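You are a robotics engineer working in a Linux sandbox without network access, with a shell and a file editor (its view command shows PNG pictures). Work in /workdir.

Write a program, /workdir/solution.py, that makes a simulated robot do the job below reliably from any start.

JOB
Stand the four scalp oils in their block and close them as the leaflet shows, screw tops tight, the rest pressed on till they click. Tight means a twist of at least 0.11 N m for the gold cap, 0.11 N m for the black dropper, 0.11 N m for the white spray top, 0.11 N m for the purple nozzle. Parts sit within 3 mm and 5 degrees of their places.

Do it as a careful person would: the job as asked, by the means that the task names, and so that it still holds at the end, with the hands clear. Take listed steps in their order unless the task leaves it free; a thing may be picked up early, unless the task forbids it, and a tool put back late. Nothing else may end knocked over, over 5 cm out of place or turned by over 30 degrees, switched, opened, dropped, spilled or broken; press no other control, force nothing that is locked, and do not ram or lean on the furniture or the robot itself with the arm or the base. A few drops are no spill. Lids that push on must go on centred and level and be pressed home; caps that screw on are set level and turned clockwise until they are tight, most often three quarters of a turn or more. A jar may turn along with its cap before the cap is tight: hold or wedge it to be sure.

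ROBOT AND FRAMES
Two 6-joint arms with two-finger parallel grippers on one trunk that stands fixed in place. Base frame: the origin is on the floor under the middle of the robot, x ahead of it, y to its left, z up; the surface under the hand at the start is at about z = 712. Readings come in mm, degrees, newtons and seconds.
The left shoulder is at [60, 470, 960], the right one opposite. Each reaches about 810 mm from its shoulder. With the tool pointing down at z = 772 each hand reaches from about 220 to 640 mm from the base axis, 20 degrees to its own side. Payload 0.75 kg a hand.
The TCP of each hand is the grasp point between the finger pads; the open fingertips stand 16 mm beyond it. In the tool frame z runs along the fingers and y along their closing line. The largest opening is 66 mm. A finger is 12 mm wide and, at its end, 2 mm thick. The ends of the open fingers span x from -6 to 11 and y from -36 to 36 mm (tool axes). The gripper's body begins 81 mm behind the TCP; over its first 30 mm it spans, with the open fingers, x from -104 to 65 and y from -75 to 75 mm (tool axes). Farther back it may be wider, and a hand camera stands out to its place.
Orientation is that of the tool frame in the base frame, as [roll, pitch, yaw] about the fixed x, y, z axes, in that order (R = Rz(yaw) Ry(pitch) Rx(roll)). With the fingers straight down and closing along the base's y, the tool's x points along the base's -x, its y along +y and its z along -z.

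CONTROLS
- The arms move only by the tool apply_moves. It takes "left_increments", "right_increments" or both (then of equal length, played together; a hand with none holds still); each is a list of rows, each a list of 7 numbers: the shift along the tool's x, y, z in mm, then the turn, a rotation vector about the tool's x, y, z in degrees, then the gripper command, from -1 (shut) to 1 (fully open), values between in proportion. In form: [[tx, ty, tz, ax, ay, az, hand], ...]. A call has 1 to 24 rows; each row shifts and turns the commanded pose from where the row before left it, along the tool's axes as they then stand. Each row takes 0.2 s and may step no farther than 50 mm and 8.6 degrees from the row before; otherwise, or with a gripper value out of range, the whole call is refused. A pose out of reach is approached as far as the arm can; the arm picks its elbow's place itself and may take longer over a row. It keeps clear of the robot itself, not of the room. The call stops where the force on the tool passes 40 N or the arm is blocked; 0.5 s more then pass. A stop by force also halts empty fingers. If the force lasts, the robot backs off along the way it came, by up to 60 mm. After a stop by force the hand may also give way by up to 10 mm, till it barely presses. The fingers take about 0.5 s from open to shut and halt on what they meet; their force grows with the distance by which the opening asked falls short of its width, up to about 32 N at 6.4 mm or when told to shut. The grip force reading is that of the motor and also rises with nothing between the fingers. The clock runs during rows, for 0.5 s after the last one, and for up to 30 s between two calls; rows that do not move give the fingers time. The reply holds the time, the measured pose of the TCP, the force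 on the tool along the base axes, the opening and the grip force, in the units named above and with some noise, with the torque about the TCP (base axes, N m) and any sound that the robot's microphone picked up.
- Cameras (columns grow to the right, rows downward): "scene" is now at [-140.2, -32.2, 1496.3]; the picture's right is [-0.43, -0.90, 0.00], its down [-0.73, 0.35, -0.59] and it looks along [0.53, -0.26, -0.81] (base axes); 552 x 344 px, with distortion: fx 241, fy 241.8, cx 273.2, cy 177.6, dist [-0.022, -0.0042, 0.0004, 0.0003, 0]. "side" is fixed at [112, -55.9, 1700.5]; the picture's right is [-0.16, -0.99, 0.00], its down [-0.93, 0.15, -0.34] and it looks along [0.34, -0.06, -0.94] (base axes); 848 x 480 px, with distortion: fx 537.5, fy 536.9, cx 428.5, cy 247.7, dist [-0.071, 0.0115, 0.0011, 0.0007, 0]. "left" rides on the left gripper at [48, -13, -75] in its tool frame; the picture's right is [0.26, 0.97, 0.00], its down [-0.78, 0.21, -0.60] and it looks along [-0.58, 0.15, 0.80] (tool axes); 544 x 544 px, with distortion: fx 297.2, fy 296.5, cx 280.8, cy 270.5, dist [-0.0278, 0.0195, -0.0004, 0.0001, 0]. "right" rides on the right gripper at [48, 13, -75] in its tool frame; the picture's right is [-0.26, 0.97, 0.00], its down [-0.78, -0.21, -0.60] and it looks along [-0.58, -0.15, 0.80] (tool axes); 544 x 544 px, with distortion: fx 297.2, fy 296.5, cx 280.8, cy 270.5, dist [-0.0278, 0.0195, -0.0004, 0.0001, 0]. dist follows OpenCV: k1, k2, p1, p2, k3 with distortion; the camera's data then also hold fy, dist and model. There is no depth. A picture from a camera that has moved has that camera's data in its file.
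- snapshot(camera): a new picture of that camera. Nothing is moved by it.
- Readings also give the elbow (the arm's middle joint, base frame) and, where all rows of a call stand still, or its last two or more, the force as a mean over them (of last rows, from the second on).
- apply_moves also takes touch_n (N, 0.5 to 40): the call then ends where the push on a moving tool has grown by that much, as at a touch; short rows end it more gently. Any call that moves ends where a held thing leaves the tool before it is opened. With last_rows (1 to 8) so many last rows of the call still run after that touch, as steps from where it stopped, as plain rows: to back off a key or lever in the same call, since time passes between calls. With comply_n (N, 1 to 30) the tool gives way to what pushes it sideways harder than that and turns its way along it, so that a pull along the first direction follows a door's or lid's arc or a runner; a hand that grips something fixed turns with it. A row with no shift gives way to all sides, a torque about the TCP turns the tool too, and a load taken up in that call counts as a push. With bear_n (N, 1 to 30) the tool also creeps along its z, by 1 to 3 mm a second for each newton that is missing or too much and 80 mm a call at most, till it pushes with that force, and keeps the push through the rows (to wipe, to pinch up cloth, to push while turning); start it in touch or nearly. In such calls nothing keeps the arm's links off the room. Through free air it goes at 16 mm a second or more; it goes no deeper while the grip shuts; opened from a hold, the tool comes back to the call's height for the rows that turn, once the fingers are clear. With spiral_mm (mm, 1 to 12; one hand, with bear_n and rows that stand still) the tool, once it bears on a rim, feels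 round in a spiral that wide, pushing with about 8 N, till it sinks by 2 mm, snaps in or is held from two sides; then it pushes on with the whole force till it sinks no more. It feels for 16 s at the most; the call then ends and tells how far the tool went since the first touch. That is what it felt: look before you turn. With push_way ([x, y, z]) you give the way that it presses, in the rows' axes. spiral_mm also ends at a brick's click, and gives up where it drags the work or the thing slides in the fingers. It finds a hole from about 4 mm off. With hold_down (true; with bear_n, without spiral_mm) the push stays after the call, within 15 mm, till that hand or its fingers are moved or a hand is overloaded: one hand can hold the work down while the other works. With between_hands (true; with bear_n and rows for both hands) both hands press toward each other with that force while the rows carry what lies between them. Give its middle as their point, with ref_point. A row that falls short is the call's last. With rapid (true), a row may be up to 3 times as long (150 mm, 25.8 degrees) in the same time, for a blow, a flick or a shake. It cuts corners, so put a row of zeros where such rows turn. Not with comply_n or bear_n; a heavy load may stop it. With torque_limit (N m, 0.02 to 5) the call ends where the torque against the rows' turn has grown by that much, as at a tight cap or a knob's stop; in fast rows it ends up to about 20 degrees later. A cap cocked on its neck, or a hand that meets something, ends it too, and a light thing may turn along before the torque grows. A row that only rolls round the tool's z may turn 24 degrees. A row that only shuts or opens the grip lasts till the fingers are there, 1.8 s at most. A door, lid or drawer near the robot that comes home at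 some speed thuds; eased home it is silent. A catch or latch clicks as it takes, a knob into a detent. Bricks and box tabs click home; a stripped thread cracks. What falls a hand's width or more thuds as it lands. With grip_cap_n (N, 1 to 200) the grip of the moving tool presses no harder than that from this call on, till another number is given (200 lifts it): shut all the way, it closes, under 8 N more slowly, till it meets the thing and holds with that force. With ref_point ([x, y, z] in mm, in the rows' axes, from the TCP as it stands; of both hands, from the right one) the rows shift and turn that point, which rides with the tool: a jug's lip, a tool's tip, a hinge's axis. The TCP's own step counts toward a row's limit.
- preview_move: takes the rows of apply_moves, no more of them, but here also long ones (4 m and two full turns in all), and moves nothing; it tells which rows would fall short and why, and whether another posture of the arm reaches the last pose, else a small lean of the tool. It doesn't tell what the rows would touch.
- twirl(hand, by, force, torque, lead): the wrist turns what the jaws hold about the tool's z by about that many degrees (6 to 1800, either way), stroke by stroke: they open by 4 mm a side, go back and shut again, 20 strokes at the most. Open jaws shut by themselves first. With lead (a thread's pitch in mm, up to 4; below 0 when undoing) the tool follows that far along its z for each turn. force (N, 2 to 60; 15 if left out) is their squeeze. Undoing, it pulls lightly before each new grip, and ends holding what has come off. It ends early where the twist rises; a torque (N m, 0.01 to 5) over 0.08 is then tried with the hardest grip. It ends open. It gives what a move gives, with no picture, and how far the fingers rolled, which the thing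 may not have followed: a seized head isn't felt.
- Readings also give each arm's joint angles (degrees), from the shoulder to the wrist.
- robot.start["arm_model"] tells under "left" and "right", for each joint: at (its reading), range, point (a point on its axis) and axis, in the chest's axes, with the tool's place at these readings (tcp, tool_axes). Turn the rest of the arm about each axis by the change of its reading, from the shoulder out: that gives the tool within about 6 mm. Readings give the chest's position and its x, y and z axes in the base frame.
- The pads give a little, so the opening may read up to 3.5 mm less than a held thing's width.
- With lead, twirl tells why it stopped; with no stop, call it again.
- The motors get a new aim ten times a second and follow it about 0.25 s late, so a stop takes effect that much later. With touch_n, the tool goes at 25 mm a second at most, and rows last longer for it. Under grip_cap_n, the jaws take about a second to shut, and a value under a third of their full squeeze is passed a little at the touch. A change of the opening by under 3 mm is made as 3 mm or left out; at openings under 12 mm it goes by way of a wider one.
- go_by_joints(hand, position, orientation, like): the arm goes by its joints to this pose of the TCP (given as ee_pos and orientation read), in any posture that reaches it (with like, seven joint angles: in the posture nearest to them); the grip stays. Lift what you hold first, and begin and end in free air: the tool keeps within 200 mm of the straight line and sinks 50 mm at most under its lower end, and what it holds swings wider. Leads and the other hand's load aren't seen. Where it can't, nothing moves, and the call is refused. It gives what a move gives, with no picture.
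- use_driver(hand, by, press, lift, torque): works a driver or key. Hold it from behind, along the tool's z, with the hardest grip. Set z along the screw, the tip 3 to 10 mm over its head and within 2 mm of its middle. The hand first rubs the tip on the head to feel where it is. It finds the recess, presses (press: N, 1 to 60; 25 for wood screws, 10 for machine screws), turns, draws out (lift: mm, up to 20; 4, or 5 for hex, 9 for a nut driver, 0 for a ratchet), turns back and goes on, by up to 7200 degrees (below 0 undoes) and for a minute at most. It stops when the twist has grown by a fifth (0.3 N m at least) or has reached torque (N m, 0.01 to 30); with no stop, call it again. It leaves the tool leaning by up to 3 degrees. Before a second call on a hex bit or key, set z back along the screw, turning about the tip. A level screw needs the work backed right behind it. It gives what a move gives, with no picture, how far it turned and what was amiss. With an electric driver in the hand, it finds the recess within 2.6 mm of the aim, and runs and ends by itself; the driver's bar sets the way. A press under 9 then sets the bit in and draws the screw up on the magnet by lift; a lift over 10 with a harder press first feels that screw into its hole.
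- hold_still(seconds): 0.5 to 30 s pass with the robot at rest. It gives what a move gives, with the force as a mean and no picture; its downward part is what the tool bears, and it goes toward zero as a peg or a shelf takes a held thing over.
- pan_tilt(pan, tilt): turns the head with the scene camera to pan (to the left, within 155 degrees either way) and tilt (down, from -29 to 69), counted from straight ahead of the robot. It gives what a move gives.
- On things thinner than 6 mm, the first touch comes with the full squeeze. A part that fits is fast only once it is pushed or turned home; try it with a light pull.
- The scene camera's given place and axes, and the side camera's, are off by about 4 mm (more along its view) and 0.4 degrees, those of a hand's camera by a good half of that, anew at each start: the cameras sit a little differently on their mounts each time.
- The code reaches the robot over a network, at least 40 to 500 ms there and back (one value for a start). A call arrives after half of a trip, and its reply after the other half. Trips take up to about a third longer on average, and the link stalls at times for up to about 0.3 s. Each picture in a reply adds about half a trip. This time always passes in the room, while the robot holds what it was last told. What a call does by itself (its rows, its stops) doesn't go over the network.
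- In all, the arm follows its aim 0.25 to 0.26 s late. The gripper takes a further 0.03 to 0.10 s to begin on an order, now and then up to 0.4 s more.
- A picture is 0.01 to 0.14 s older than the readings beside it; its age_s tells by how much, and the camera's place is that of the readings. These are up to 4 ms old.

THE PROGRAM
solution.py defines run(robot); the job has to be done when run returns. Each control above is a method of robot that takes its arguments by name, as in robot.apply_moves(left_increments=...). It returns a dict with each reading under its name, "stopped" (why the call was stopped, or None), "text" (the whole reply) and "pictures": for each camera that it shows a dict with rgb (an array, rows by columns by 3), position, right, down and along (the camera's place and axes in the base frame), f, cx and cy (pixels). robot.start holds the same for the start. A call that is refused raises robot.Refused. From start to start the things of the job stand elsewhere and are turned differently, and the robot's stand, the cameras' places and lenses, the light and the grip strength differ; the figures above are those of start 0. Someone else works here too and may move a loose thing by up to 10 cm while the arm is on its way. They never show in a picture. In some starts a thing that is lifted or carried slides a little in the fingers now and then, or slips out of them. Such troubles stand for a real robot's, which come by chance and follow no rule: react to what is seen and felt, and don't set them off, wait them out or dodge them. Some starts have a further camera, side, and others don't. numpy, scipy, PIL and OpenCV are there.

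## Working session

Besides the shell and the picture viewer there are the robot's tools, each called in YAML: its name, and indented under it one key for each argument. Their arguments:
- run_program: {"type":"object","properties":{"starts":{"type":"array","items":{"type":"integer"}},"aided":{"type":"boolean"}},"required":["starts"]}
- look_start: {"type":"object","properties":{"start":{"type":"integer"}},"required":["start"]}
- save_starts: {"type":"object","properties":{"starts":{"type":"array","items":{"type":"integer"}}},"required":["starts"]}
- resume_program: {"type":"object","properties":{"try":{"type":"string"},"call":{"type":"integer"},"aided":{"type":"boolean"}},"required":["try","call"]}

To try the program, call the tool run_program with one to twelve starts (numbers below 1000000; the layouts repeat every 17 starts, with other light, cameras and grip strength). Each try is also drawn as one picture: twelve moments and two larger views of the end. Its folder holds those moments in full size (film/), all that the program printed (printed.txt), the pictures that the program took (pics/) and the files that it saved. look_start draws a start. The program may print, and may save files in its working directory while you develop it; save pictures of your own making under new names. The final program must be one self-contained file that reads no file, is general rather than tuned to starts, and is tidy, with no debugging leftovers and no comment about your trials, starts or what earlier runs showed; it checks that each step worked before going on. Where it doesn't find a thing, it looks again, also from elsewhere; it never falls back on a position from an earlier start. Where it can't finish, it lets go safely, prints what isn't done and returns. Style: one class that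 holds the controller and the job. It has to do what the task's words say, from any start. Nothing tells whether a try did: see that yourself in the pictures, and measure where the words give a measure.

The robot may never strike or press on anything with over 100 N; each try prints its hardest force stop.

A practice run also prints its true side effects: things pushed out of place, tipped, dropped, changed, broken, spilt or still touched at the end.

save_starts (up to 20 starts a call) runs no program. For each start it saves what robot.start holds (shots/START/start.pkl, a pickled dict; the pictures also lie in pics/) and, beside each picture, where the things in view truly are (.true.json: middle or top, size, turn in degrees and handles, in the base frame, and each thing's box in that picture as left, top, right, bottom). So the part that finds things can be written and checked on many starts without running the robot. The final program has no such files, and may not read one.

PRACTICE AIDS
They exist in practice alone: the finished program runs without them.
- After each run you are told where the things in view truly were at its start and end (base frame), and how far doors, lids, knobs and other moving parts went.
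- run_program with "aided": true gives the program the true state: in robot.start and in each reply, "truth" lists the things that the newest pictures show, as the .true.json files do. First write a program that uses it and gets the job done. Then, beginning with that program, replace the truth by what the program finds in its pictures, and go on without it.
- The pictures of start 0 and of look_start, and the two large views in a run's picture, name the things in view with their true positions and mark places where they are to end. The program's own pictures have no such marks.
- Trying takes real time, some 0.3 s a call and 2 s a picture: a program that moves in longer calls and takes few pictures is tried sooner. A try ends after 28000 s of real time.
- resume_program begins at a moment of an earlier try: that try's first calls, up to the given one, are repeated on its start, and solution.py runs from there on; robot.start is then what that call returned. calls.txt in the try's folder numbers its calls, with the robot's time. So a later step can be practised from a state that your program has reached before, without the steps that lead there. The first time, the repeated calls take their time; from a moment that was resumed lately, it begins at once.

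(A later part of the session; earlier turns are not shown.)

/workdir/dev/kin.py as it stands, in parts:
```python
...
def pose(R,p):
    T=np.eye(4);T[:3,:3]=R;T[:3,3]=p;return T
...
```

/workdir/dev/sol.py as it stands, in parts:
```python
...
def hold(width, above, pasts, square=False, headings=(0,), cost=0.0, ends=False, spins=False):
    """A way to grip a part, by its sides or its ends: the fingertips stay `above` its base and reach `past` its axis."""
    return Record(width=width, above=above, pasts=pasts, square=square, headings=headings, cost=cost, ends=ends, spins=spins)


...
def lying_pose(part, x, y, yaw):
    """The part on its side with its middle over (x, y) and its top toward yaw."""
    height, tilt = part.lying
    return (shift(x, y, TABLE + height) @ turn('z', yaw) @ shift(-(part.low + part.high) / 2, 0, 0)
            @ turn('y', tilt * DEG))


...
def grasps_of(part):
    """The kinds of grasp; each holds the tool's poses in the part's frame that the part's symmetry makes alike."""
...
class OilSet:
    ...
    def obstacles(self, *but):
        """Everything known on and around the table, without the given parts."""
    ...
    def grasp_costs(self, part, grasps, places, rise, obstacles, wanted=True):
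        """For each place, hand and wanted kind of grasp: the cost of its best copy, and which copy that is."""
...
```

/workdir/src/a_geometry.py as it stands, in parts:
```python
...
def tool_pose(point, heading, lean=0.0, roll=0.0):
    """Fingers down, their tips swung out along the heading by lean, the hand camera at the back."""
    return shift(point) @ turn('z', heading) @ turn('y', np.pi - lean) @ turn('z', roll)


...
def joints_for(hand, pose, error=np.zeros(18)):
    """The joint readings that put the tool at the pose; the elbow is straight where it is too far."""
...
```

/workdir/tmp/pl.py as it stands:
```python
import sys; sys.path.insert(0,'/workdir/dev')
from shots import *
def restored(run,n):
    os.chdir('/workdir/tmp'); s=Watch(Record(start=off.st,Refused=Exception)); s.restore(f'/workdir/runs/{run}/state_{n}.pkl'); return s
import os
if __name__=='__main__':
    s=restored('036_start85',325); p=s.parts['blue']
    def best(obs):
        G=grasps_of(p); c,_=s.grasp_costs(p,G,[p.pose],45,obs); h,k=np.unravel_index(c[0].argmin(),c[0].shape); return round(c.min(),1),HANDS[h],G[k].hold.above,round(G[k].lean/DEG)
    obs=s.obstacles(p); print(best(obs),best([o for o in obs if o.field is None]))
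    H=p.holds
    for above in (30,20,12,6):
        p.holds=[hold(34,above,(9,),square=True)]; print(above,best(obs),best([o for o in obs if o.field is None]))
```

```bash
cd /workdir && cat src/m_robot.py src/b_gripper.py; ls runs/042_start129 runs/042_start129/film | head -40; cat runs/042_start129/printed.txt | head -30
```

```text
# ---------------------------------------------------------------- the robot and its job

class Failed(Exception):
    """A step did not work."""


class GivenUp(Exception):
    """The job cannot be finished."""


class OilSet:
    """Drives the two arms and assembles the set."""

    def __init__(self, robot):
        self.robot = robot
        self.reply = robot.start
        self.arms = {hand: Record(error=np.zeros(18), aim=None, way=np.zeros(6), goal=read_joints(self.reply, hand),
                                  gap=OPEN, views=[], fingers=[], table=None, load=None)
                     for hand in HANDS}
        self.block = None
        self.parts = make_parts()
        self.stand = make_stand()
        self.clutter = np.zeros((0, 3))
        self.bare = None
        self.clicked = False
        self.surveys = 0
        self.mishaps = []
        self.fixtures = {'robot': box(shift(-130, 0, 735), (604, 1500, 200))}
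        for hand in HANDS:
            self.fixtures[hand] = box(shift(SHOULDER[hand] - 60 * UP), (190, 190, 220), 95)
        self.active = None

    # ------------------------------------------------------------ moving

    def joints(self, hand):
        return read_joints(self.reply, hand)

    def tool(self, hand):
        """Where the tool really is."""
        return tool_at(hand, self.joints(hand), self.arms[hand].error)

    def solve_joints(self, hand, poses):
        return joints_for(hand, poses, self.arms[hand].error)

    @staticmethod
    def lag(q, way, push=(0, 0, 0)):
        """How far the aim must lead the joints: for gravity, the tool's push (N) and friction."""
        load = gravity_torques(q) - jacobian(q)[:3].T @ push / 1000
        return JOINT_FRICTION * way + JOINT_GIVE * (GEAR_LOSS * np.abs(load) * way - load)

    def play(self, hand, goals, gap=None, rest=1, push=0.0, **options):
        """Takes the joints through the goals, one row each, pushing down; gives why it was stopped, if it was."""
        arm = self.arms[hand]
        arm.gap = arm.gap if gap is None else float(np.clip(gap, 0, OPEN))
        if arm.aim is None and len(goals):
            self.take_aim(hand)
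        steps, push = [], UP * ((arm.load.part.weight if arm.load else 0) - push)
        for goal in goals:
            arm.way = np.clip(arm.way + (goal - arm.goal) / (0.03 * DEG), -1, 1)
            arm.goal = goal
            aim = tool_at(hand, goal + self.lag(goal, arm.way, push))
            step = step_of(inverse(arm.aim) @ aim)
            count = int(max(norm(step[:3]) / 49, norm(step[3:]) / (8.5 * DEG))) + 1
            for pose in between(arm.aim, aim, count):
                steps.append(step_of(inverse(arm.aim) @ pose))
                arm.aim = pose
        rows = [[*map(float, step / [1, 1, 1, DEG, DEG, DEG]), arm.gap / OPEN * 2 - 1]
                for step in steps + [np.zeros(6)] * rest]
        for first in range(0, len(rows), 24):
            self.reply = self.robot.apply_moves(**{hand + '_increments': rows[first:first + 24]}, **options)
            self.clicked |= any(word in line for line in self.reply['text'].splitlines() if line.startswith('heard')
                                for word in ('snap', 'click'))
            stopped = self.reply['stopped']
            if stopped:
                arm.aim, arm.goal = None, self.joints(hand)
            if arm.load and (self.reply[hand + '_finger_gap'] < arm.load.least_gap or 'left the tool' in (stopped or '')):
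                self.lose(hand)
            if stopped:
                return stopped
        return None

    def move(self, hand, goals, **options):
        stopped = self.play(hand, goals, **options)
        if stopped:
            raise self.mishap(hand, f'the {hand} arm was {stopped}')

    def mishap(self, hand, text):
        """A failure that later plans avoid by putting the tool elsewhere."""
        self.mishaps.append(self.tool(hand))
        self.arms[hand].aim = None
        return Failed(text)

    def lose(self, hand):
        arm = self.arms[hand]
        part, part.pose, part.state, arm.load = arm.load.part, None, None, None
        part.last = np.r_[self.tool(hand)[:2, 3], TABLE]
        raise Failed(f'the {part.name} left the fingers')

    def take_aim(self, hand):
        """Sets the commanded pose anew; it is unknown at the start and after the robot has acted by itself."""
        arm = self.arms[hand]
        arm.goal, arm.way = self.joints(hand), np.zeros(6)
        arm.aim = tool_at(hand, arm.goal + self.lag(arm.goal, arm.way))
        self.reply = self.robot.go_by_joints(
            hand=hand, position=arm.aim[:3, 3].tolist(), like=list(self.reply[hand + '_joint angles']),
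            orientation=Rotation.from_matrix(arm.aim[:3, :3]).as_euler('xyz', degrees=True).tolist())

    def shortfall(self, hand):
        """The step from the tool's goal to where it is."""
        return step_of(inverse(tool_at(hand, self.arms[hand].goal)) @ tool_at(hand, self.joints(hand)))

    def trim(self, hand, share):
        """Puts a share of the tool's distance from its goal down to a wrong notion of the commanded pose."""
        arm, step = self.arms[hand], self.shortfall(hand)
        if norm(step[:3]) > 12:
            raise self.mishap(hand, f'something holds up the {hand} arm')
        arm.aim = arm.aim @ pose_of(step * share)

    def joint_path(self, hand, start, end, pace=42.0):
        """Joint goals from start (left out) to end, each within a row's step of the one before."""
        shares = np.linspace(0, 1, 41)
        poses = tool_at(hand, start + (end - start) * shares[:, None])
        turns = Rotation.from_matrix((inverse(poses[:-1]) @ poses[1:])[:, :3, :3]).magnitude()
        cost = np.cumsum(np.r_[0, np.maximum(norm(np.diff(poses[:, :3, 3], axis=0)) / pace, turns / (8 * DEG)) + 1e-6])
        marks = np.linspace(0, cost[-1], int(cost[-1]) + 2)[1:]
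        return start + (end - start) * np.interp(marks, cost, shares)[:, None]

    def line_path(self, hand, end, pace=15.0):
        """Joint goals that take the tool straight to the pose."""
        arm = self.arms[hand]
        start = tool_at(hand, arm.goal, arm.error)
        step = step_of(inverse(start) @ end)
        count = int(max(norm(step[:3]) / pace, norm(step[3:]) / (min(pace, 16) * DEG / 2))) + 1
        return self.solve_joints(hand, between(start, end, count))

    # ------------------------------------------------------------ looking

    def snapshot(self, hand):
        raw = self.robot.snapshot(camera=hand)['pictures'][hand]
        return make_picture(raw, self.reply, hand, self.arms[hand].error)

    def fit_fingers(self, picture):
        """Matches the fingertips in the picture, which tells how the camera sits on the gripper."""
        arm, model = self.arms[picture.hand], finger_edges(picture.gap)
        seat = arm.error[12:]
        for reach in (22, 12, 6, 3):
            edges = find_edges(picture, pose_of(seat) @ CAMERA_MOUNT[picture.hand], model, reach, np.ones_like(picture.clear))
            seat = solve(lambda x: misses(picture, pose_of(x) @ CAMERA_MOUNT[picture.hand], edges), seat,
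                         ERROR_SPREAD[12:], ERROR_SPREAD[12:], reach / 4)
        arm.fingers.append((picture, edges))
        arm.error[12:] = seat

    def calibrate(self):
        """Fits both arms' errors and the block's place to all matched edges."""
        def unpack(x):
            return {'left': x[:18], 'right': x[18:36]}, shift(x[36], x[37], self.block[2, 3]) @ turn('z', x[38])

        def residuals(x):
            errors, block = unpack(x)
            parts = []
            for hand, arm in self.arms.items():
                parts += [misses(p, inverse(block) @ true_camera(p, errors[hand]), e) for p, e in arm.views]
                parts += [misses(p, pose_of(errors[hand][12:]) @ CAMERA_MOUNT[hand], e) for p, e in arm.fingers]
            return np.concatenate(parts)

        x = np.r_[self.arms['left'].error, self.arms['right'].error,
                  self.block[:2, 3], np.arctan2(self.block[1, 0], self.block[0, 0])]
        spread = np.r_[ERROR_SPREAD, ERROR_SPREAD, np.inf, np.inf, np.inf]
        for softness, rounds in ((20, 2), (3, 1), (0.5, 3)):
            x = solve(residuals, x, np.minimum(spread, np.r_[[9] * 38, DEG]), spread / 4, softness, rounds)
        errors, self.block = unpack(x)
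        for hand, arm in self.arms.items():
            arm.error = errors[hand].copy()

    def learn_from_block(self, picture):
        """Adds a view of the block to the calibration."""
        if self.block is None:
            score, guess = match_block(picture, (480, 50), 320, np.arange(0, 360, 3) * DEG)
        else:
            yaw = np.arctan2(self.block[1, 0], self.block[0, 0])
            score, guess = match_block(picture, self.block[:3, 3], 90, yaw + np.arange(-16, 17, 2) * DEG)
        edges = fit_block(picture, guess) if score > 0.35 else None
        if edges is None:
            return False
        if self.block is None:
            self.block = shift(guess[:3, 3]) @ turn('z', np.arctan2(guess[1, 0], guess[0, 0]))
        self.arms[picture.hand].views.append((picture, edges))
        self.calibrate()
        return True

    def block_views(self, hand, picture, count):
        """Postures as unlike as can be that show the block from a safe height."""
        centre = self.block[:3, 3]
        poses = view_poses(hand, centre, (210, 260, 320), (-15, 0, 15, 30, 45, 60), range(-180, 180, 20), range(-80, 81, 20))
        q = self.solve_joints(hand, poses)
        good = joint_room(q) > 12 * DEG
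        poses, q = poses[good], q[good]
        body = apply(poses, gripper_points(OPEN)[::3])
        pixels = project(picture, apply(self.block, BLOCK_EDGES.points[::6]), poses @ CAMERA_MOUNT[hand])
        steep = unit((poses @ CAMERA_MOUNT[hand])[:, :3, 3] - centre)[:, 2]
        q = q[(body[..., 2].min(1) > TABLE + 165) & (body[..., 0].max(1) < centre[0] + 110) & (steep > 0.62)
              & (sample(picture.clear, pixels).mean(1) > 0.85)]
        chosen = [picture.joints]
        for _ in range(count if len(q) else 0):
            chosen.append(q[norm((q[:, None] - chosen) * [2, 1.5, 1.5, 1, 1, 0.6]).min(1).argmax()])
        route = [chosen.pop(0)]
        while chosen:
            route.append(chosen.pop(int(norm(np.array(chosen) - route[-1]).argmin())))
        return route[1:]

    def find_block(self, hand):
        for x, y in ((470, 50), (470, 200), (470, -100), (350, 50)):
            poses = view_poses(hand, np.array([x, y, TABLE + BLOCK_SIZE[2]]), (380,), (10, 20, 30), (0,))
            q = self.solve_joints(hand, poses)
            self.travel(hand, q[(joint_room(q) > 10 * DEG).argmax()], gap=OPEN)
            picture = self.snapshot(hand)
            self.fit_fingers(picture)
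            if self.learn_from_block(picture):
                return picture
        raise Failed('the block was not found')

    def learn_arm(self, hand):
        """Finds the arm's errors from views of the block, and the table's colour in its camera."""
        arm = self.arms[hand]
        for q in self.block_views(hand, self.find_block(hand), 8):
            self.travel(hand, q, rest=2)
            self.learn_from_block(self.snapshot(hand))
        if len(arm.views) < 5:
            raise Failed('the block was seen too seldom')
        spots = apply(self.block, vector(*grid(np.arange(-220, 150, 10), np.arange(-370, 371, 10)), -BLOCK_SIZE[2]))
        arm.table = np.median(np.concatenate([sample(p.rgb, project(p, spots))[sample(p.clear, project(p, spots)) > 0.99]
                                              for p, _ in arm.views]), 0)


# ---------------------------------------------------------------- the gripper and what it may hit

OPEN = 66.0


def box_points(xs, ys, zs, pitch=22):
    """Points on the faces of a box."""
    axes = [np.linspace(low, high, int(np.ceil((high - low) / pitch)) + 1) for low, high in (xs, ys, zs)]
    points = vector(*grid(*axes))
    return points[((points == points.min(0)) | (points == points.max(0))).any(1)]


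GRIPPER_BODY = np.concatenate([box_points((-25, 25), (-76, 76), (-97, -73), 26),
                               box_points((38, 65), (-26, 26), (-92, -69), 27),
                               box_points((-112, -60), (-23, 23), (-140, -93), 27),
                               box_points((-27, 27), (-27, 27), (-230, -130), 54)])


def gripper_points(gap):
    """Points on the outside of the gripper, in the tool frame."""
    z = np.array([16, 8, 0, -8, -18, -30, -42, -55, -70])
    levels = (-70, -55, -14, 0, 16)
    back, front, thick = (np.interp(z, levels, v) for v in
                          ((-28, -28, -11, -6, -1.4), (31, 31, 16, 12, 8.4), (30, 27, 14, 8, 1.5)))
    fingers = [vector(x, side * (gap / 2 + y), z) for side in (-1, 1)
               for x, y in ((back, 0), (front, 0), (back / 2 + 1, thick), (front / 2 + 1, thick))]
    return np.concatenate(fingers + [GRIPPER_BODY])


def box(pose, size, radius=0.0):
    """An obstacle around the pose's origin; radius rounds its edges along z."""
    return Record(into=inverse(pose), centre=pose[:3, 3], half=np.asarray(size, float) / 2, radius=radius, field=None)


def cloud(points, cell=8.0):
    """An obstacle made of measured points, as a table of distances; stray points are left out."""
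    corner, shape = np.array([100.0, -900.0, TABLE]), (120, 200, 45)
    counts, _ = np.histogramdd((points - corner) / cell, shape, [(0, n) for n in shape])
    filled = (counts > 0) & (ndimage.uniform_filter(counts, 3) * 27 > 7.5)
    filled[-1, 0, 0] = True
    return Record(corner=corner, cell=cell, field=np.float32(ndimage.distance_transform_edt(~filled) * cell - cell))


def clearance(points, obstacles, limit=50.0):
    """The least distance of each set of points from the obstacles, up to the limit."""
    flat = points.reshape(-1, 3)
    least, (x, y, z) = np.full(len(flat), limit), flat.T.copy()
    for thing in obstacles:
        if thing.field is not None:
            cells = np.clip(((flat - thing.corner) / thing.cell).astype(int), 0, np.subtract(thing.field.shape, 1))
            least = np.minimum(least, thing.field[tuple(cells.T)])
            continue
        reach = np.abs(thing.into[:3, :3].T) @ thing.half + limit
        near = np.flatnonzero(z < thing.centre[2] + reach[2])
        near = near[(np.abs(x[near] - thing.centre[0]) < reach[0]) & (np.abs(y[near] - thing.centre[1]) < reach[1])]
        if len(near):
            beyond = np.abs(apply(thing.into, flat[near])) - thing.half + [thing.radius, thing.radius, 0]
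            aside = norm(np.maximum(beyond[:, :2], 0)) + np.minimum(beyond[:, :2].max(1), 0) - thing.radius
            beyond = vector(aside, beyond[:, 2])
            least[near] = np.minimum(least[near], norm(np.maximum(beyond, 0)) + np.minimum(beyond.max(1), 0))
    return least.reshape(points.shape[:-1]).min(-1)


def view_poses(hand, target, distances, leans, rolls=range(-180, 180, 30), headings=(0,), above=16):
    """Tool poses from which the hand camera sees the target, that many degrees above its axis."""
    distance, lean, roll, heading = grid(distances, leans, rolls, headings)
    poses = tool_pose(target, heading_to(hand, target) + heading * DEG, lean * DEG, roll * DEG)
    sight = CAMERA_MOUNT[hand] @ turn('x', above * DEG) @ shift(0, 0, distance)
    return poses @ shift(-sight[:, :3, 3])
runs/042_start129:
calls.txt
film
film.png
pics
printed.txt
solution.py

runs/042_start129/film:
00_0s.png
01_51s.png
02_80s.png
03_124s.png
04_158s.png
05_230s.png
06_292s.png
07_416s.png
08_519s.png
09_724s.png
10_851s.png
11_975s.png
535 s: the gold cap is not where it was
930 s: no way was found to move the gold cap
935 s: no way was found to move the gold cap
940 s: no way was found to move the gold cap
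945 s: no way was found to move the gold cap
951 s: no way was found to move the gold cap
956 s: no way was found to move the gold cap
962 s: no way was found to move the gold cap
967 s: no way was found to move the gold cap
Stopped: a step failed too often
Not done: gold cap, black dropper, white spray top, clear spray cover, purple nozzle, red tip cap
```

```bash
cd /workdir && cat src/a_geometry.py && cat dev/watch.py && cat dev/shots.py | head -60
```

```text
"""Stands four scalp oils in their block and closes them as the leaflet shows.

Each arm first learns its own errors from hand-camera views of the block. The workplace is then mapped and every
part is found by its colour and outline. In the leaflet's order each part is gripped, turned upright by way of the
table if need be, measured in the fingers, set on, screwed tight or pressed till it clicks, and inspected.
After a failed step the hand is freed, whatever is missing is looked for again and the step is repeated.

Lengths are in mm and angles in radians; a pose is a 4 x 4 matrix in the base frame.
"""
import itertools
from types import SimpleNamespace as Record

import cv2
import numpy as np
from scipy import ndimage
from scipy.spatial.transform import Rotation

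DEG = np.pi / 180
UP = np.array([0.0, 0.0, 1.0])
TABLE = 712.0


# ---------------------------------------------------------------- geometry

def unit(v):
    return v / np.maximum(np.linalg.norm(v, axis=-1, keepdims=True), 1e-9)


def norm(v):
    return np.linalg.norm(v, axis=-1)


def vector(*parts):
    return np.stack(np.broadcast_arrays(*parts), -1).astype(float)


def shift(x, y=None, z=None):
    """Translations, from vectors or from their three parts."""
    p = np.asarray(x, float) if y is None else vector(x, y, z)
    pose = np.tile(np.eye(4), p.shape[:-1] + (1, 1))
    pose[..., :3, 3] = p
    return pose


def turn(axis, angle):
    """Rotations about the axis 'x', 'y' or 'z'."""
    i, j = {'x': (1, 2), 'y': (2, 0), 'z': (0, 1)}[axis]
    pose = np.tile(np.eye(4), np.shape(angle) + (1, 1))
    pose[..., i, i] = pose[..., j, j] = np.cos(angle)
    pose[..., j, i] = np.sin(angle)
    pose[..., i, j] = -np.sin(angle)
    return pose


def pose_of(step):
    """The pose for a shift followed by a rotation vector, six numbers in all."""
    pose = shift(step[:3])
    pose[:3, :3] = cv2.Rodrigues(np.array(step[3:], float))[0]
    return pose


def step_of(pose):
    return np.r_[pose[:3, 3], Rotation.from_matrix(pose[:3, :3]).as_rotvec()]


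def inverse(pose):
    return np.linalg.inv(pose)


def apply(pose, points):
    return points @ np.swapaxes(pose[..., :3, :3], -1, -2) + pose[..., None, :3, 3]


def angle_between(a, b):
    return np.arccos(np.clip((unit(a) * unit(b)).sum(-1), -1, 1))


def wrap(angle, period=2 * np.pi):
    return (angle + period / 2) % period - period / 2


CIRCLE = vector(np.cos(np.arange(12) * 30 * DEG), np.sin(np.arange(12) * 30 * DEG), 0)


def grid(*axes):
    """All combinations of the given values, one flat array for each axis."""
    return [a.ravel() for a in np.meshgrid(*axes, indexing='ij')]


def between(start, end, count):
    """Poses on the straight way from start (left out) to end."""
    spin = step_of(inverse(start) @ end) * [0, 0, 0, 1, 1, 1]
    return np.array([shift((end - start)[:3, 3] * k) @ start @ pose_of(spin * k)
                     for k in np.arange(1, count + 1) / count])


def tool_pose(point, heading, lean=0.0, roll=0.0):
    """Fingers down, their tips swung out along the heading by lean, the hand camera at the back."""
    return shift(point) @ turn('z', heading) @ turn('y', np.pi - lean) @ turn('z', roll)


# ---------------------------------------------------------------- the arms

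HANDS = ('left', 'right')
SIDE = {'left': 1, 'right': -1}
SHOULDER = {hand: np.array([60, 470 * SIDE[hand], 960.0]) for hand in HANDS}
JOINT_SIGN = {'left': np.array([-1, 1, 1, -1, 1, -1]), 'right': np.ones(6)}
UPPER_ARM, ELBOW_OFFSET, FOREARM, HAND_LENGTH = 305.85, 11.227 * DEG, 300.0, 199.75
JOINT_LOW = np.array([-150, -100, 24, -165, 12, -172]) * DEG
JOINT_HIGH = np.array([150, 66, 168, 165, 123, 172]) * DEG
JOINT_GIVE = np.array([0.15, 0.154, 0.144, 0.7, 0.3, 0.7]) * DEG  # per N m
JOINT_FRICTION = np.array([0.15, 0.19, 0.17, 0.11, 0.21, 0.14]) * DEG
GEAR_LOSS = np.array([0.3, 0.58, 0.55, 0.0, 0.2, 0.0])  # friction that grows with the load
CAMERA_MOUNT = {hand: shift(47.7, -12.6 * SIDE[hand], -75.3) @ turn('z', (90 - 14.83 * SIDE[hand]) * DEG)
                @ turn('x', -36.65 * DEG) for hand in HANDS}

# How far an arm may differ from its readings: joint zeros, the arm's foot, the camera's seat.
ERROR_SPREAD = np.r_[[4 * DEG] * 6, [6] * 3, [1 * DEG] * 3, [4] * 3, [0.25 * DEG] * 3]


def joint_frames(q):
    """The frames of the six joints and of the tool, seen from the shoulder."""
    links = (turn('z', q[..., 0]),
             turn('y', q[..., 1] + ELBOW_OFFSET),
             shift(0, 0, UPPER_ARM) @ turn('y', q[..., 2] - ELBOW_OFFSET - np.pi / 2),
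             turn('x', q[..., 3]),
             shift(FOREARM, 0, 0) @ turn('y', q[..., 4]),
             turn('x', q[..., 5]),
             shift(HAND_LENGTH, 0, 0) @ turn('y', np.pi / 2))
    return list(itertools.accumulate(links, np.matmul))


def arm_foot(hand, error):
    return shift(SHOULDER[hand]) @ pose_of(error[6:12])


def tool_at(hand, q, error=np.zeros(18)):
    return arm_foot(hand, error) @ joint_frames(q + error[:6])[-1]


def joints_for(hand, pose, error=np.zeros(18)):
    """The joint readings that put the tool at the pose; the elbow is straight where it is too far."""
    pose = inverse(arm_foot(hand, error)) @ pose
    x, y, z = np.moveaxis(pose[..., :3, 3] - pose[..., :3, 2] * HAND_LENGTH, -1, 0)
    waist = np.arctan2(y, x)
    cosine = (x * x + y * y + z * z - UPPER_ARM ** 2 - FOREARM ** 2) / (2 * UPPER_ARM * FOREARM)
    bend = np.arccos(np.clip(cosine, -1, 1))
    pitch = np.arctan2(np.hypot(x, y), z) - np.arctan2(FOREARM * np.sin(bend), UPPER_ARM + FOREARM * np.cos(bend))
    m = turn('y', np.pi / 2 - pitch - bend) @ turn('z', -waist) @ pose @ turn('y', -np.pi / 2)
    return vector(waist, pitch - ELBOW_OFFSET, bend + ELBOW_OFFSET, np.arctan2(m[..., 1, 0], -m[..., 2, 0]),
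                  np.arccos(np.clip(m[..., 0, 0], -1, 1)), np.arctan2(m[..., 0, 1], m[..., 0, 2])) - error[:6]


def joint_room(q):
    """How far the joints are from the nearest limit; below zero they are beyond it."""
    return np.minimum(q - JOINT_LOW, JOINT_HIGH - q).min(-1)


def jacobian(q):
    """The tool's shift and turn for each joint's turn, a column for each joint."""
    frames = joint_frames(q)
    axes = np.array([frame[:3, k] for frame, k in zip(frames, (2, 1, 1, 0, 1, 0))])
    arms = np.array([(frames[-1] - frame)[:3, 3] for frame in frames[:6]])
    return np.c_[np.cross(axes, arms), axes].T


def gravity_torques(q):
    frames = joint_frames(q)
    weights = ((1, 7.8, (0, 0, 214)), (2, 3.1, (105, 0, 0)), (3, 4.0, (251, 0, 0)),
               (4, 1.1, (47, 0, 0)), (5, 5.9, (100, 0, 10)))
    torques = np.zeros(6)
    for link, weight, centre in weights:
        centre = apply(frames[link], np.array([centre]))[0]
        for j, k in enumerate((2, 1, 1, 0, 1, 0)[:link + 1]):
            torques[j] += np.cross(centre - frames[j][:3, 3], -UP) @ frames[j][:3, k] * weight / 1000
    return torques


def heading_to(hand, point):
    away = np.asarray(point) - SHOULDER[hand]
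    return np.arctan2(away[..., 1], away[..., 0])
"""logging subclass for practice runs"""
from probe import *
import copy,traceback,functools
KEY={v:k for k,v in NAMES.items()}; KEY['stand']='dropper stand'
class Tap:
    def __init__(s,robot,owner): s.r=robot; s.o=owner; s.start=robot.start; s.Refused=robot.Refused; s.n=0
    def __getattr__(s,name):
        def call(**kw):
            s.n+=1; r=getattr(s.r,name)(**kw)
            for t in r.get('truth') or []: s.o.tr[t['name']]=t
            if name=='snapshot': s.o.seen={t['name']:t for t in r.get('truth') or []}
            h=[l for l in r['text'].split('\n') if l.startswith('heard')]
            if h or r.get('stopped'): s.o.say('  !',name,h or '',(r.get('stopped') or '')[:90])
            return r
        return call
class Watch(OilSet):
    def __init__(s,robot):
        s.tr={}; s.seen={}; s.out=open('log.txt','w'); s.shots=[]; s.stage=''; super().__init__(Tap(robot,s))
    peak=0
    def say(s,*a):
        import resource; m=resource.getrusage(resource.RUSAGE_SELF).ru_maxrss/1024
        print('%d/%.0f'%(s.robot.n,s.reply['time_s']),*a,*(['RSS %.0f'%m] if m>s.peak+20 else []),file=s.out,flush=True)
        if m>s.peak+20: s.peak=m
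    def key(s,p): return 'stand' if p is s.stand else [k for k,q in s.parts.items() if q is p][0]
    def W(s): return s.block@inverse(shift(*s.tr['marble bottle block']['centre'][:2],746))
    def off(s,p,pose):
        t=s.seen.get(KEY[s.key(p)])
        if not t: return ''
        d=(inverse(s.W())@pose@[0,0,(p.low+p.high)/2,1])[:3]-t['centre']
        a=''
        if t['tilt']>30 and p is not s.stand: a='dyaw %.0f'%(wrap(np.arctan2(pose[1,2],pose[0,2])-(t['yaw']-90)*DEG)/DEG)
        return 'err %s tilt %.0f/%.0f %s'%(d.round(1),np.arccos(pose[2,2].clip(-1,1))/DEG,t['tilt'],a)
    def snapshot(s,hand):
        raw=s.robot.snapshot(camera=hand)['pictures'][hand]; a=s.arms[hand]
        s.shots.append(dict(n=s.robot.n,stage=s.stage,hand=hand,raw={**raw,'rgb':cv2.imencode('.png',raw['rgb'])[1]},reply={k:v for k,v in s.reply.items() if k.startswith((hand,'time'))},error=a.error.copy(),table=a.table,block=s.block,seen=s.seen,
            parts={s.key(p):(p.pose,p.state) for p in (s.stand,*s.parts.values())},load=a.load and (s.key(a.load.part),a.load.pose,a.load.taken)))
        p=make_picture(raw,s.reply,hand,a.error); p.n=s.robot.n; return p
    def state(s,name):
        d={k:v for k,v in s.__dict__.items() if k not in('robot','reply','out','shots','peak')}
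        d['arms']={h:Record(**{**a.__dict__,'views':[],'fingers':[]}) for h,a in s.arms.items()}; d['fixtures']={k:v for k,v in s.fixtures.items() if k!='clutter'}
        pickle.dump(d,open(f'state_{s.robot.n}.pkl','wb')); s.say('== state',name)
    def restore(s,path):
        s.__dict__.update(pickle.load(open(path,'rb'))); new={**make_parts(),'stand':make_stand()}
        for p in (s.stand,*s.parts.values()): p.__dict__.update({a:b for a,b in new[s.key(p)].__dict__.items() if a not in('pose','state','done','last')})
        s.robot.n=int(path.split('_')[-1][:-4])
        if len(s.clutter): s.fixtures['clutter']=cloud(s.clutter)
        s.restored=True
    restored=False
    def survey(s): s.stage='survey'; s.state('survey'); r=super().survey(); s.say('clutter',len(s.clutter),'bare',len(s.bare)); return r
    def sightings(s,p,pics,*g):
        F=super().sightings(p,pics,*g); s.say('  sight',s.key(p),len(pics),' | '.join('%s %s %.2f %.1f'%(f.state[:3],middle_of(p,f.pose)[:2].round(),f.support,f.sight) for f in F[:3])); return F
    def locate(s,p,pics):
        s.stage='locate '+s.key(p); r=super().locate(p,pics); s.say('located',s.key(p),p.state,r and s.off(p,p.pose)); return r
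    def plan(s,p,*a):
        t=time.time(); m=super().plan(p,*a); s.say('plan',s.key(p),m.hand,'lean',round(m.lean/DEG),'w',m.hold.width,m.state,m.place[:3,3].round(),'cost %.1f %.1fs'%(m.cost,time.time()-t)); return m
    def pick(s,p,m): s.stage='pick '+s.key(p); super().pick(p,m); s.say('picked gap',s.reply[m.hand+'_finger_gap'],s.reply[m.hand+'_grip_force'])
    def refit(s,p,pics):
        f=fit_part(pics[-1:],p,p.pose,SPREAD[p.state],s.obstacles(p),reaches=(7,3,2),doubt=.5); s.say('  refit s%.2f v%.2f'%(f.support,f.sight),(middle_of(p,f.pose)-middle_of(p)).round(1),s.off(p,f.pose)); super().refit(p,pics)
    def look_at_load(s,h):
        pic=super().look_at_load(h); l=s.arms[h].load; f=fit_part(l.views[-1:],l.part,l.pose,SPREAD['held'],[],PADS,(2,),.5); pads=PADS; l.first=getattr(l,'first',l.taken)
        s.say('  load s%.2f'%f.support,(step_of(inverse(pads)@l.pose@inverse(l.first)@pads)/[1,1,1,DEG,DEG,DEG]).round(1)[[0,2,4]],'spin %.1f'%(step_of(inverse(l.first)@l.pose)[5]/DEG) if l.hold.spins else '',s.off(l.part,pic.tool@l.pose)); return pic
    def measure_seat(s,p,pics):
        T=super().measure_seat(p,pics)
        if not p.done: s.say('  seat',s.key(p),(T-s.goal_of(p))[:3,3].round(1))
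        return T
    def insert(s,h): s.stage='set '+s.key(s.arms[h].load.part); super().insert(h); s.say('inserted',s.stage[4:])
    def turn_slowly(s,h,g): r=super().turn_slowly(h,g); s.say('  tighten',r.tolist(),s.reply[h+'_grip_force']); return r
    def trim(s,h,k):
        d=(tool_at(h,s.joints(h))-tool_at(h,s.arms[h].goal))[:3,3]
        if norm(d)>3.5: s.say('    off',h,k,d.round(1),(s.arms[h].goal/DEG).round())
        super().trim(h,k)
    def sink(s,h,place,hs):
        s.trace=[]; s.place=place; r=super().sink(h,place,hs); s.say('    sink',r,' '.join('%.1f:%s'%(z,d.round(1)) for z,d in zip(hs,s.trace))); s.trace=None; return r
    def feel_in(s,h,place,z):
        a=(s.tool(h)@s.arms[h].load.pose-place)[:3,3]; r=super().feel_in(h,place,z); s.say('    feel',r is not None,'%.1f'%z,a.round(1),(s.tool(h)@s.arms[h].load.pose-place)[:3,3].round(1)); return r
    trace=None
    def slide(s,h,*a,**k):
        super().slide(h,*a,**k)
        if s.trace is not None and s.arms[h].load: s.trace.append((s.tool(h)@s.arms[h].load.pose-s.place)[:3,3])
    def loosen(s,l): s.say('  loosen'); super().loosen(l)
    def push_home(s,p): s.stage='push '+s.key(p); s.say('push_home'); super().push_home(p)
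    def put_down(s,h,*a): s.stage='put'; super().put_down(h,*a)
    def press(s,h,F):
        z=s.tool(h)[:3,3]; super().press(h,F)
        if F: s.say('press',s.clicked,(s.tool(h)[:3,3]-z).round(1),s.reply[h+'_ft_force'])
    def plan_strokes(s,p):
        s.stage='screw '+s.key(p); m=super().plan_strokes(p); s.say('strokes',m.hand,'lean',round(m.lean/DEG),'span',round(np.ptp(m.angles)/DEG),'score %.1f'%m.score); return m
    def play(s,h,goals,**kw):
        T=s.tool(h); r=super().play(h,goals,**kw)
        if kw.get('push',0)>3: s.say('    push',kw['push'],(s.tool(h)-T)[:3,3].round(1),s.reply[h+'_ft_force'])
        if 'torque_limit' in kw: s.say('  stroke %.0f'%(step_of(s.tool(h)@inverse(T))[5]/DEG),'gap',s.reply[h+'_finger_gap'],s.reply[h+'_torque'])
        return r
    def seated_height(s,p,pics):
        T,z=super().seated_height(p,pics); s.say('seated',s.key(p),'%.1f'%z,s.off(p,T)); return T,z
    def inspect(s,p): s.stage='inspect '+s.key(p); super().inspect(p)
    def fetch_early(s,p):
        if p is s.parts['brown']: s.state('fetch')
        if not p.done: super().fetch_early(p)
    def mount(s,p):
        if not p.done: s.state(s.key(p)); super().mount(p)
    def make_safe(s): s.say('MAKE SAFE',traceback.format_exc(-1).strip().split('\n')[-1]); s.stage='safe'; super().make_safe()
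    def persist(s,step,*a,**k):
        def wrapped(*a):
            try: return step(*a)
            except Exception as e: s.say('FAILED',repr(e)[:200],[f.name for f in traceback.extract_tb(e.__traceback__)][1:]); raise
        return super().persist(wrapped,*a,**k)
    def go(s):
        t=time.time(); c=time.process_time()
        try: s.work()
        finally: pickle.dump(s.shots,open('shots.pkl','wb')); print('calls',s.robot.n,'pics',len(s.shots),'sim',s.reply['time_s'],'real %.0f cpu %.0f'%(time.time()-t,time.process_time()-c))
class Dropper(Watch):
    """practice only: lets chosen parts fall on the way, to try the recovery"""
    def __init__(s,robot,keys,count):
        super().__init__(robot); s.rng=np.random.default_rng(int(abs(robot.start['left_ee_pos'][0]*977+robot.start['right_ee_pos'][1]*131+robot.start['head pan, tilt'][0]*7919 if 'head pan, tilt' in robot.start else time.time()*1000))%2**31)
        s.todrop=list(s.rng.choice(keys,count,replace=False)); s.say('to drop',s.todrop)
    def bring(s,h,place,rise):
        arm=s.arms[h]; load=arm.load; k=s.key(load.part)
        if k in s.todrop and s.stage!='safe':
            s.todrop.remove(k); g=s.route(h,s.solve_joints(h,shift(0,0,rise)@place@inverse(load.pose)))
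            P=tool_at(h,g,arm.error); B=apply(inverse(s.block),P[:,:3,3]); ok=[i for i in range(1,min(len(g)-3,15)) if abs(B[i+2,0])>70 or abs(B[i+2,1])>170]
            if ok:
                i=s.rng.choice(ok); arm.load=None; s.move(h,g[:i],rest=0); s.move(h,g[i:i+2],gap=load.hold.width+10,rest=2); arm.load=load; s.say('DROP',k,s.tool(h)[:3,3].round()); s.lose(h)
        super().bring(h,place,rise)
from watch import *
import off
def shots(run): 
    return {d['n']:d for d in pickle.load(open(glob.glob(f'/workdir/runs/{run:03d}_*/shots.pkl')[0] if isinstance(run,int) else f'/workdir/runs/{run}/shots.pkl','rb'))}
def pic(d):
    raw={**d['raw'],'rgb':cv2.imdecode(d['raw']['rgb'],1)}; p=make_picture(raw,d['reply'],d['hand'],d['error'])
    if d['table'] is not None: p.shares=colour_shares(p,d['table'])
    return p
def world(d):
    s=OilSet(Record(start=off.st)); s.block=d['block']; s.arms[d['hand']].error=d['error']
    for k,(pose,state) in d['parts'].items():
        p=s.stand if k=='stand' else s.parts[k]; p.pose,p.state=pose,state
    return s
def over(p,part,pose,obs=(),im=None):
    im=cv2.resize(p.rgb,None,fx=2,fy=2,interpolation=cv2.INTER_CUBIC) if im is None else im
    e=outline(p,part,pose,list(obs)); px=e.pixels.copy()
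    if len(px):
        match_outline(p,likeness(p,part),e,2)
        for a,w in zip(px,e.weights): cv2.circle(im,tuple(int(v) for v in (a*2+.5)*4),6,(0,255,255) if w>.5 else (255,0,0),-1,cv2.LINE_AA,2)
    return im
def show(run,ns,cols=3,size=540,zoom=None):
    S=shots(run); ims=[]
    for n in ns:
        d=S[n]; p=pic(d); s=world(d); im=cv2.resize(p.rgb,None,fx=2,fy=2,interpolation=cv2.INTER_CUBIC)
        if d['load']:
            part=s.parts[d['load'][0]]; f=fit_part([p],part,p.tool@d['load'][1],SPREAD['held'],[],p.tool@PADS,(6,4,2),.5); im=over(p,part,f.pose,im=im)
        for k,q in s.parts.items():
            if q.pose is not None and q.state!='held' and (inverse(p.camera)@q.pose)[2,3]>30: im=over(p,q,q.pose,s.obstacles(q)[1:],im)
        if d['block'] is not None:
            for a in project(p,apply(d['block'],BLOCK_EDGES.points)): cv2.circle(im,tuple(int(v) for v in np.clip(a*2+.5,-99,9999)*4),5,(255,0,255),-1,cv2.LINE_AA,2)
        if zoom: im=im[zoom[1]*2:zoom[3]*2,zoom[0]*2:zoom[2]*2]
        ims.append(im)
    viz.sheet(ims,'/workdir/tmp/a.png',cols,['%d %s'%(n,S[n]['stage']) for n in ns],size=size)
if __name__=='__main__':
    a=sys.argv[1:]; show(int(a[0]) if a[0].isdigit() else a[0],list(map(int,a[1:])),cols=3 if len(a)<8 else 4,size=540 if len(a)<8 else 400)
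```

View /workdir/runs/042_start129/film/11_975s.png

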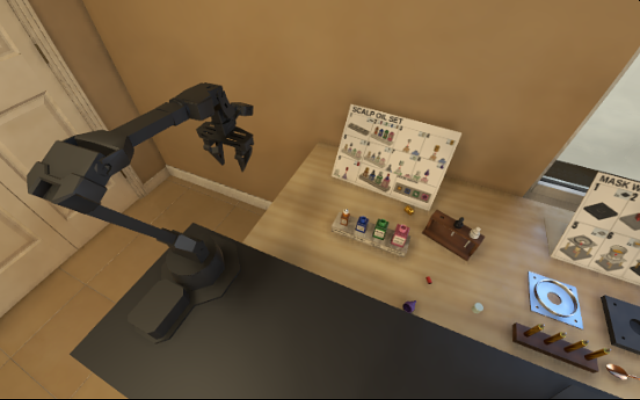

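```bash
cd /workdir/tmp && cat > t1.py <<'E'
from pl import *
s=restored('043_start129',526); p=s.parts['gold']
print(p.pose[:3,3].round(),p.state, s.block[:3,3].round())
def best(obs):
    G=grasps_of(p); c,_=s.grasp_costs(p,G,[p.pose],45,obs); h,k=np.unravel_index(c[0].argmin(),c[0].shape); return round(c.min(),1),HANDS[h],G[k].hold.above,round(G[k].lean/DEG)
obs=s.obstacles(p)
for yaw in range(0,360,30):
    p.pose=lying_pose(p,617,-15,(yaw-29)*DEG)
    print(yaw-29,best(obs),best([o for o in obs if o.field is None]),best(obs[:1]))
E
python3 t1.py
```

```text
[345. 224. 724.] lying [444.  89. 746.]
-29 (np.float64(inf), 'left', 9, -135) (np.float64(inf), 'left', 9, -135) (np.float64(inf), 'left', 9, -135)
1 (np.float64(inf), 'left', 9, -135) (np.float64(inf), 'left', 9, -135) (np.float64(inf), 'left', 9, -135)
31 (np.float64(inf), 'left', 9, -135) (np.float64(inf), 'left', 9, -135) (np.float64(inf), 'left', 9, -135)
61 (np.float64(inf), 'left', 9, -135) (np.float64(inf), 'left', 9, -135) (np.float64(inf), 'left', 9, -135)
91 (np.float64(inf), 'left', 9, -135) (np.float64(inf), 'left', 9, -135) (np.float64(inf), 'left', 9, -135)
121 (np.float64(inf), 'left', 9, -135) (np.float64(inf), 'left', 9, -135) (np.float64(inf), 'left', 9, -135)
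151 (np.float64(inf), 'left', 9, -135) (np.float64(inf), 'left', 9, -135) (np.float64(inf), 'left', 9, -135)
181 (np.float64(inf), 'left', 9, -135) (np.float64(inf), 'left', 9, -135) (np.float64(inf), 'left', 9, -135)
211 (np.float64(inf), 'left', 9, -135) (np.float64(inf), 'left', 9, -135) (np.float64(inf), 'left', 9, -135)
241 (np.float64(inf), 'left', 9, -135) (np.float64(inf), 'left', 9, -135) (np.float64(inf), 'left', 9, -135)
271 (np.float64(inf), 'left', 9, -135) (np.float64(inf), 'left', 9, -135) (np.float64(inf), 'left', 9, -135)
301 (np.float64(inf), 'left', 9, -135) (np.float64(inf), 'left', 9, -135) (np.float64(inf), 'left', 9, -135)
```

```bash
cd /workdir/tmp && cat > t1.py <<'E'
from pl import *
st=off.st
for j in st['arm_model']['right']['joints'] if isinstance(st['arm_model']['right'],dict) and 'joints' in st['arm_model']['right'] else [st['arm_model']['right']]: print(j)
# reach radius at table level against lean
for q2max in (66,69,72,75):
  out=[]
  for lean in (0,20,30,40,50,60,70,80,90):
    best=0
    for r in range(500,820,2):
        pose=tool_pose([60+r,-470,724+3],0,lean*DEG); q=joints_for('right',pose)
        hi=JOINT_HIGH.copy(); hi[1]=q2max*DEG
        if np.minimum(q-JOINT_LOW,hi-q).min()>0: best=r
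    out.append((lean,best))
  print(q2max,out)
E
python3 t1.py
```

```text
{'at': [24.68, 8.18, 0.0, 79.68, 0.02, 93.04, 24.56], 'range': [[-175.0, 175.0], [-104.0, 70.0], [0.0, 0.0], [2.0, 178.0], [-175.0, 175.0], [-105.0, 126.0], [-175.0, 175.0]], 'point': [[60.0, -470.0, -48.0], [60.0, -470.0, 0.0], [60.0, -470.0, 0.0], [152.3, -427.6, 288.5], [333.9, -344.1, 296.0], [424.7, -302.4, 299.7], [423.2, -303.0, 195.0]], 'axis': [[0.0, 0.0, 1.0], [-0.4176, 0.9086, 0.0], [0.0, 0.0, 0.0], [-0.4176, 0.9086, 0.0], [0.908, 0.4173, 0.0374], [-0.4176, 0.9086, 0.0004], [-0.0144, -0.0062, -0.9999]], 'slides': [False, False, False, False, False, False, False], 'tcp': [421.9, -303.6, 100.0], 'tool_axes': [[-0.9999, -0.0014, 0.0136], [-0.0015, 1.0, -0.0062], [-0.0136, -0.0062, -0.9999]]}
66 [(0, 580), (20, 644), (30, 668), (40, 686), (50, 0), (60, 0), (70, 0), (80, 0), (90, 0)]
69 [(0, 588), (20, 652), (30, 678), (40, 698), (50, 0), (60, 0), (70, 0), (80, 0), (90, 0)]
72 [(0, 594), (20, 660), (30, 686), (40, 708), (50, 0), (60, 0), (70, 0), (80, 0), (90, 0)]
75 [(0, 600), (20, 666), (30, 694), (40, 716), (50, 730), (60, 0), (70, 0), (80, 0), (90, 0)]
```

```bash
cd /workdir && awk '{print substr($0,1,150)}' runs/042_start129/calls.txt | sed -n 245,275p; ls runs/042_start129/pics | sed -n 1,400p | grep png | tr '\n' ' '; sed -n '/== state fetch/,/== state brown/p' runs/043_start129/log.txt; grep "located gold" runs/043_start129/log.txt
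```

```text
245 507.1 s apply_moves
246 507.1 s snapshot
247 513.4 s apply_moves
248 513.5 s snapshot
249 519.1 s apply_moves
250 520.5 s apply_moves
251 520.6 s snapshot
252 531.2 s apply_moves
253 535.2 s apply_moves
254 535.3 s snapshot
255 536.6 s apply_moves
256 537.4 s go_by_joints
257 539.3 s apply_moves
258 542.2 s apply_moves
259 542.3 s snapshot
260 543.9 s apply_moves
261 543.9 s snapshot
262 545.6 s apply_moves
263 545.6 s snapshot
264 550.7 s apply_moves
265 550.8 s snapshot
266 552.3 s apply_moves
267 552.4 s snapshot
268 554.0 s apply_moves
269 554.1 s snapshot
270 558.1 s apply_moves
271 558.1 s snapshot
272 559.7 s apply_moves
273 559.7 s snapshot
274 561.4 s apply_moves
275 561.4 s snapshot
000_left.png 000_right.png 000_scene.png 000_side.png 007_left.png 010_left.png 012_left.png 015_left.png 019_left.png 022_left.png 024_left.png 027_left.png 031_left.png 036_right.png 039_right.png 042_right.png 044_right.png 047_right.png 051_right.png 054_right.png 056_right.png 059_right.png 064_left.png 066_left.png 069_left.png 071_left.png 073_left.png 076_left.png 078_left.png 080_left.png 083_left.png 085_left.png 087_left.png 089_left.png 092_left.png 094_left.png 096_left.png 098_left.png 101_left.png 103_left.png 106_right.png 109_right.png 111_right.png 113_right.png 116_right.png 118_right.png 120_right.png 122_right.png 124_right.png 127_right.png 129_right.png 133_left.png 135_left.png 138_left.png 140_left.png 144_left.png 146_left.png 149_left.png 151_left.png 154_left.png 156_left.png 158_left.png 161_left.png 163_left.png 165_left.png 168_left.png 171_right.png 173_right.png 176_right.png 179_right.png 181_right.png 184_right.png 187_right.png 189_right.png 192_right.png 194_right.png 198_left.png 202_right.png 205_right.png 207_right.png 210_right.png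 212_right.png 214_right.png 216_right.png 219_right.png 221_right.png 223_right.png 226_right.png 230_left.png 232_left.png 234_left.png 236_left.png 238_left.png 240_left.png 242_left.png 244_left.png 246_left.png 249_left.png 251_left.png 253_left.png 255_left.png 257_left.png 259_left.png 261_left.png 263_left.png 265_left.png 268_right.png 271_right.png 273_right.png 275_right.png 277_right.png 279_right.png 281_right.png 283_right.png 285_right.png 287_right.png 291_right.png 294_left.png 299_left.png 301_left.png 303_left.png 306_left.png 308_left.png 310_left.png 312_left.png 314_left.png 316_left.png 318_left.png 320_left.png 322_left.png 325_right.png 327_right.png 329_right.png 332_right.png 334_right.png 336_right.png 338_right.png 340_right.png 342_right.png 344_right.png 346_right.png 348_right.png 350_right.png 352_right.png 354_right.png 356_right.png 360_left.png 363_right.png 366_right.png 371_left.png 375_left.png 377_left.png 379_left.png 386_left.png 388_left.png 390_left.png 391_left.png 394_left.png 408_left.png 414_left.png 416_left.png 418_left.png 420_left.png 422_left.png 428_left.png 430_left.png 432_left.png 433_left.png 439_left.png 450_left.png 456_left.png 458_left.png 460_left.png 462_left.png 464_left.png 469_left.png 471_left.png 473_left.png 474_left.png 477_left.png 487_left.png 501_left.png 507_left.png 510_left.png 512_left.png 514_left.png 516_left.png 520_left.png 522_left.png 524_left.png 525_left.png 531_left.png 545_left.png 551_left.png 554_left.png 557_right.png 559_right.png 561_right.png 567_right.png 579_left.png 256/523 == state fetch
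256/523 plan gold left lean -90 w 32 lying [344. 224. 724.] cost 13.4 5.1s RSS 687
258/537     off left 0.7 [-3.9 -2.7  1.7] [-40.  51.  66. -15.  35.  23.]
259/537   refit s1.11 v1.00 [ 0.4  0.7 -0. ] err [0.2 1.2 0. ] tilt 90/89 dyaw 0
261/539   refit s1.05 v1.00 [-0.2  0.2 -0.1] err [ 0.   1.4 -0.1] tilt 90/89 dyaw -0
263/540   refit s0.98 v0.87 [-0.2  0.6  0. ] err [ 0.1  1.7 -0.2] tilt 90/89 dyaw -0
265/544 picked gap 30.2 27.8
267/547   load s1.09 [-0.5 -1.1  0.1]  err [0.2 1.  0.6] tilt 90/89 dyaw 0
270/550     sink True 1.5:[0.9 0.9 1. ]
271/551     sink False -1.0:[1.2 0.6 0.6]
272/552     sink False -3.5:[1.7 0.4 0.5]
276/557 == state brown
165/357 located gold lying err [-0.1  0.5  0.1] tilt 90/89 dyaw -0
```

```bash
cd /workdir && python3 - <<'E'
import cv2,numpy as np,glob
fs=sorted(glob.glob('runs/042_start129/pics/*_left.png')+glob.glob('runs/042_start129/pics/*_right.png'))
pick=[f for f in fs if int(f.split('/')[-1][:3]) in (163,165,253,255,259,294,299,360,363)]
ims=[]
for f in pick:
    im=cv2.imread(f); cv2.putText(im,f.split('/')[-1],(5,20),0,.7,(0,255,255),2); ims.append(im)
while len(ims)%3: ims.append(ims[0]*0)
cv2.imwrite('tmp/a.png',np.vstack([np.hstack(ims[i:i+3]) for i in range(0,len(ims),3)]))
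E
```

```text
(no output)
```

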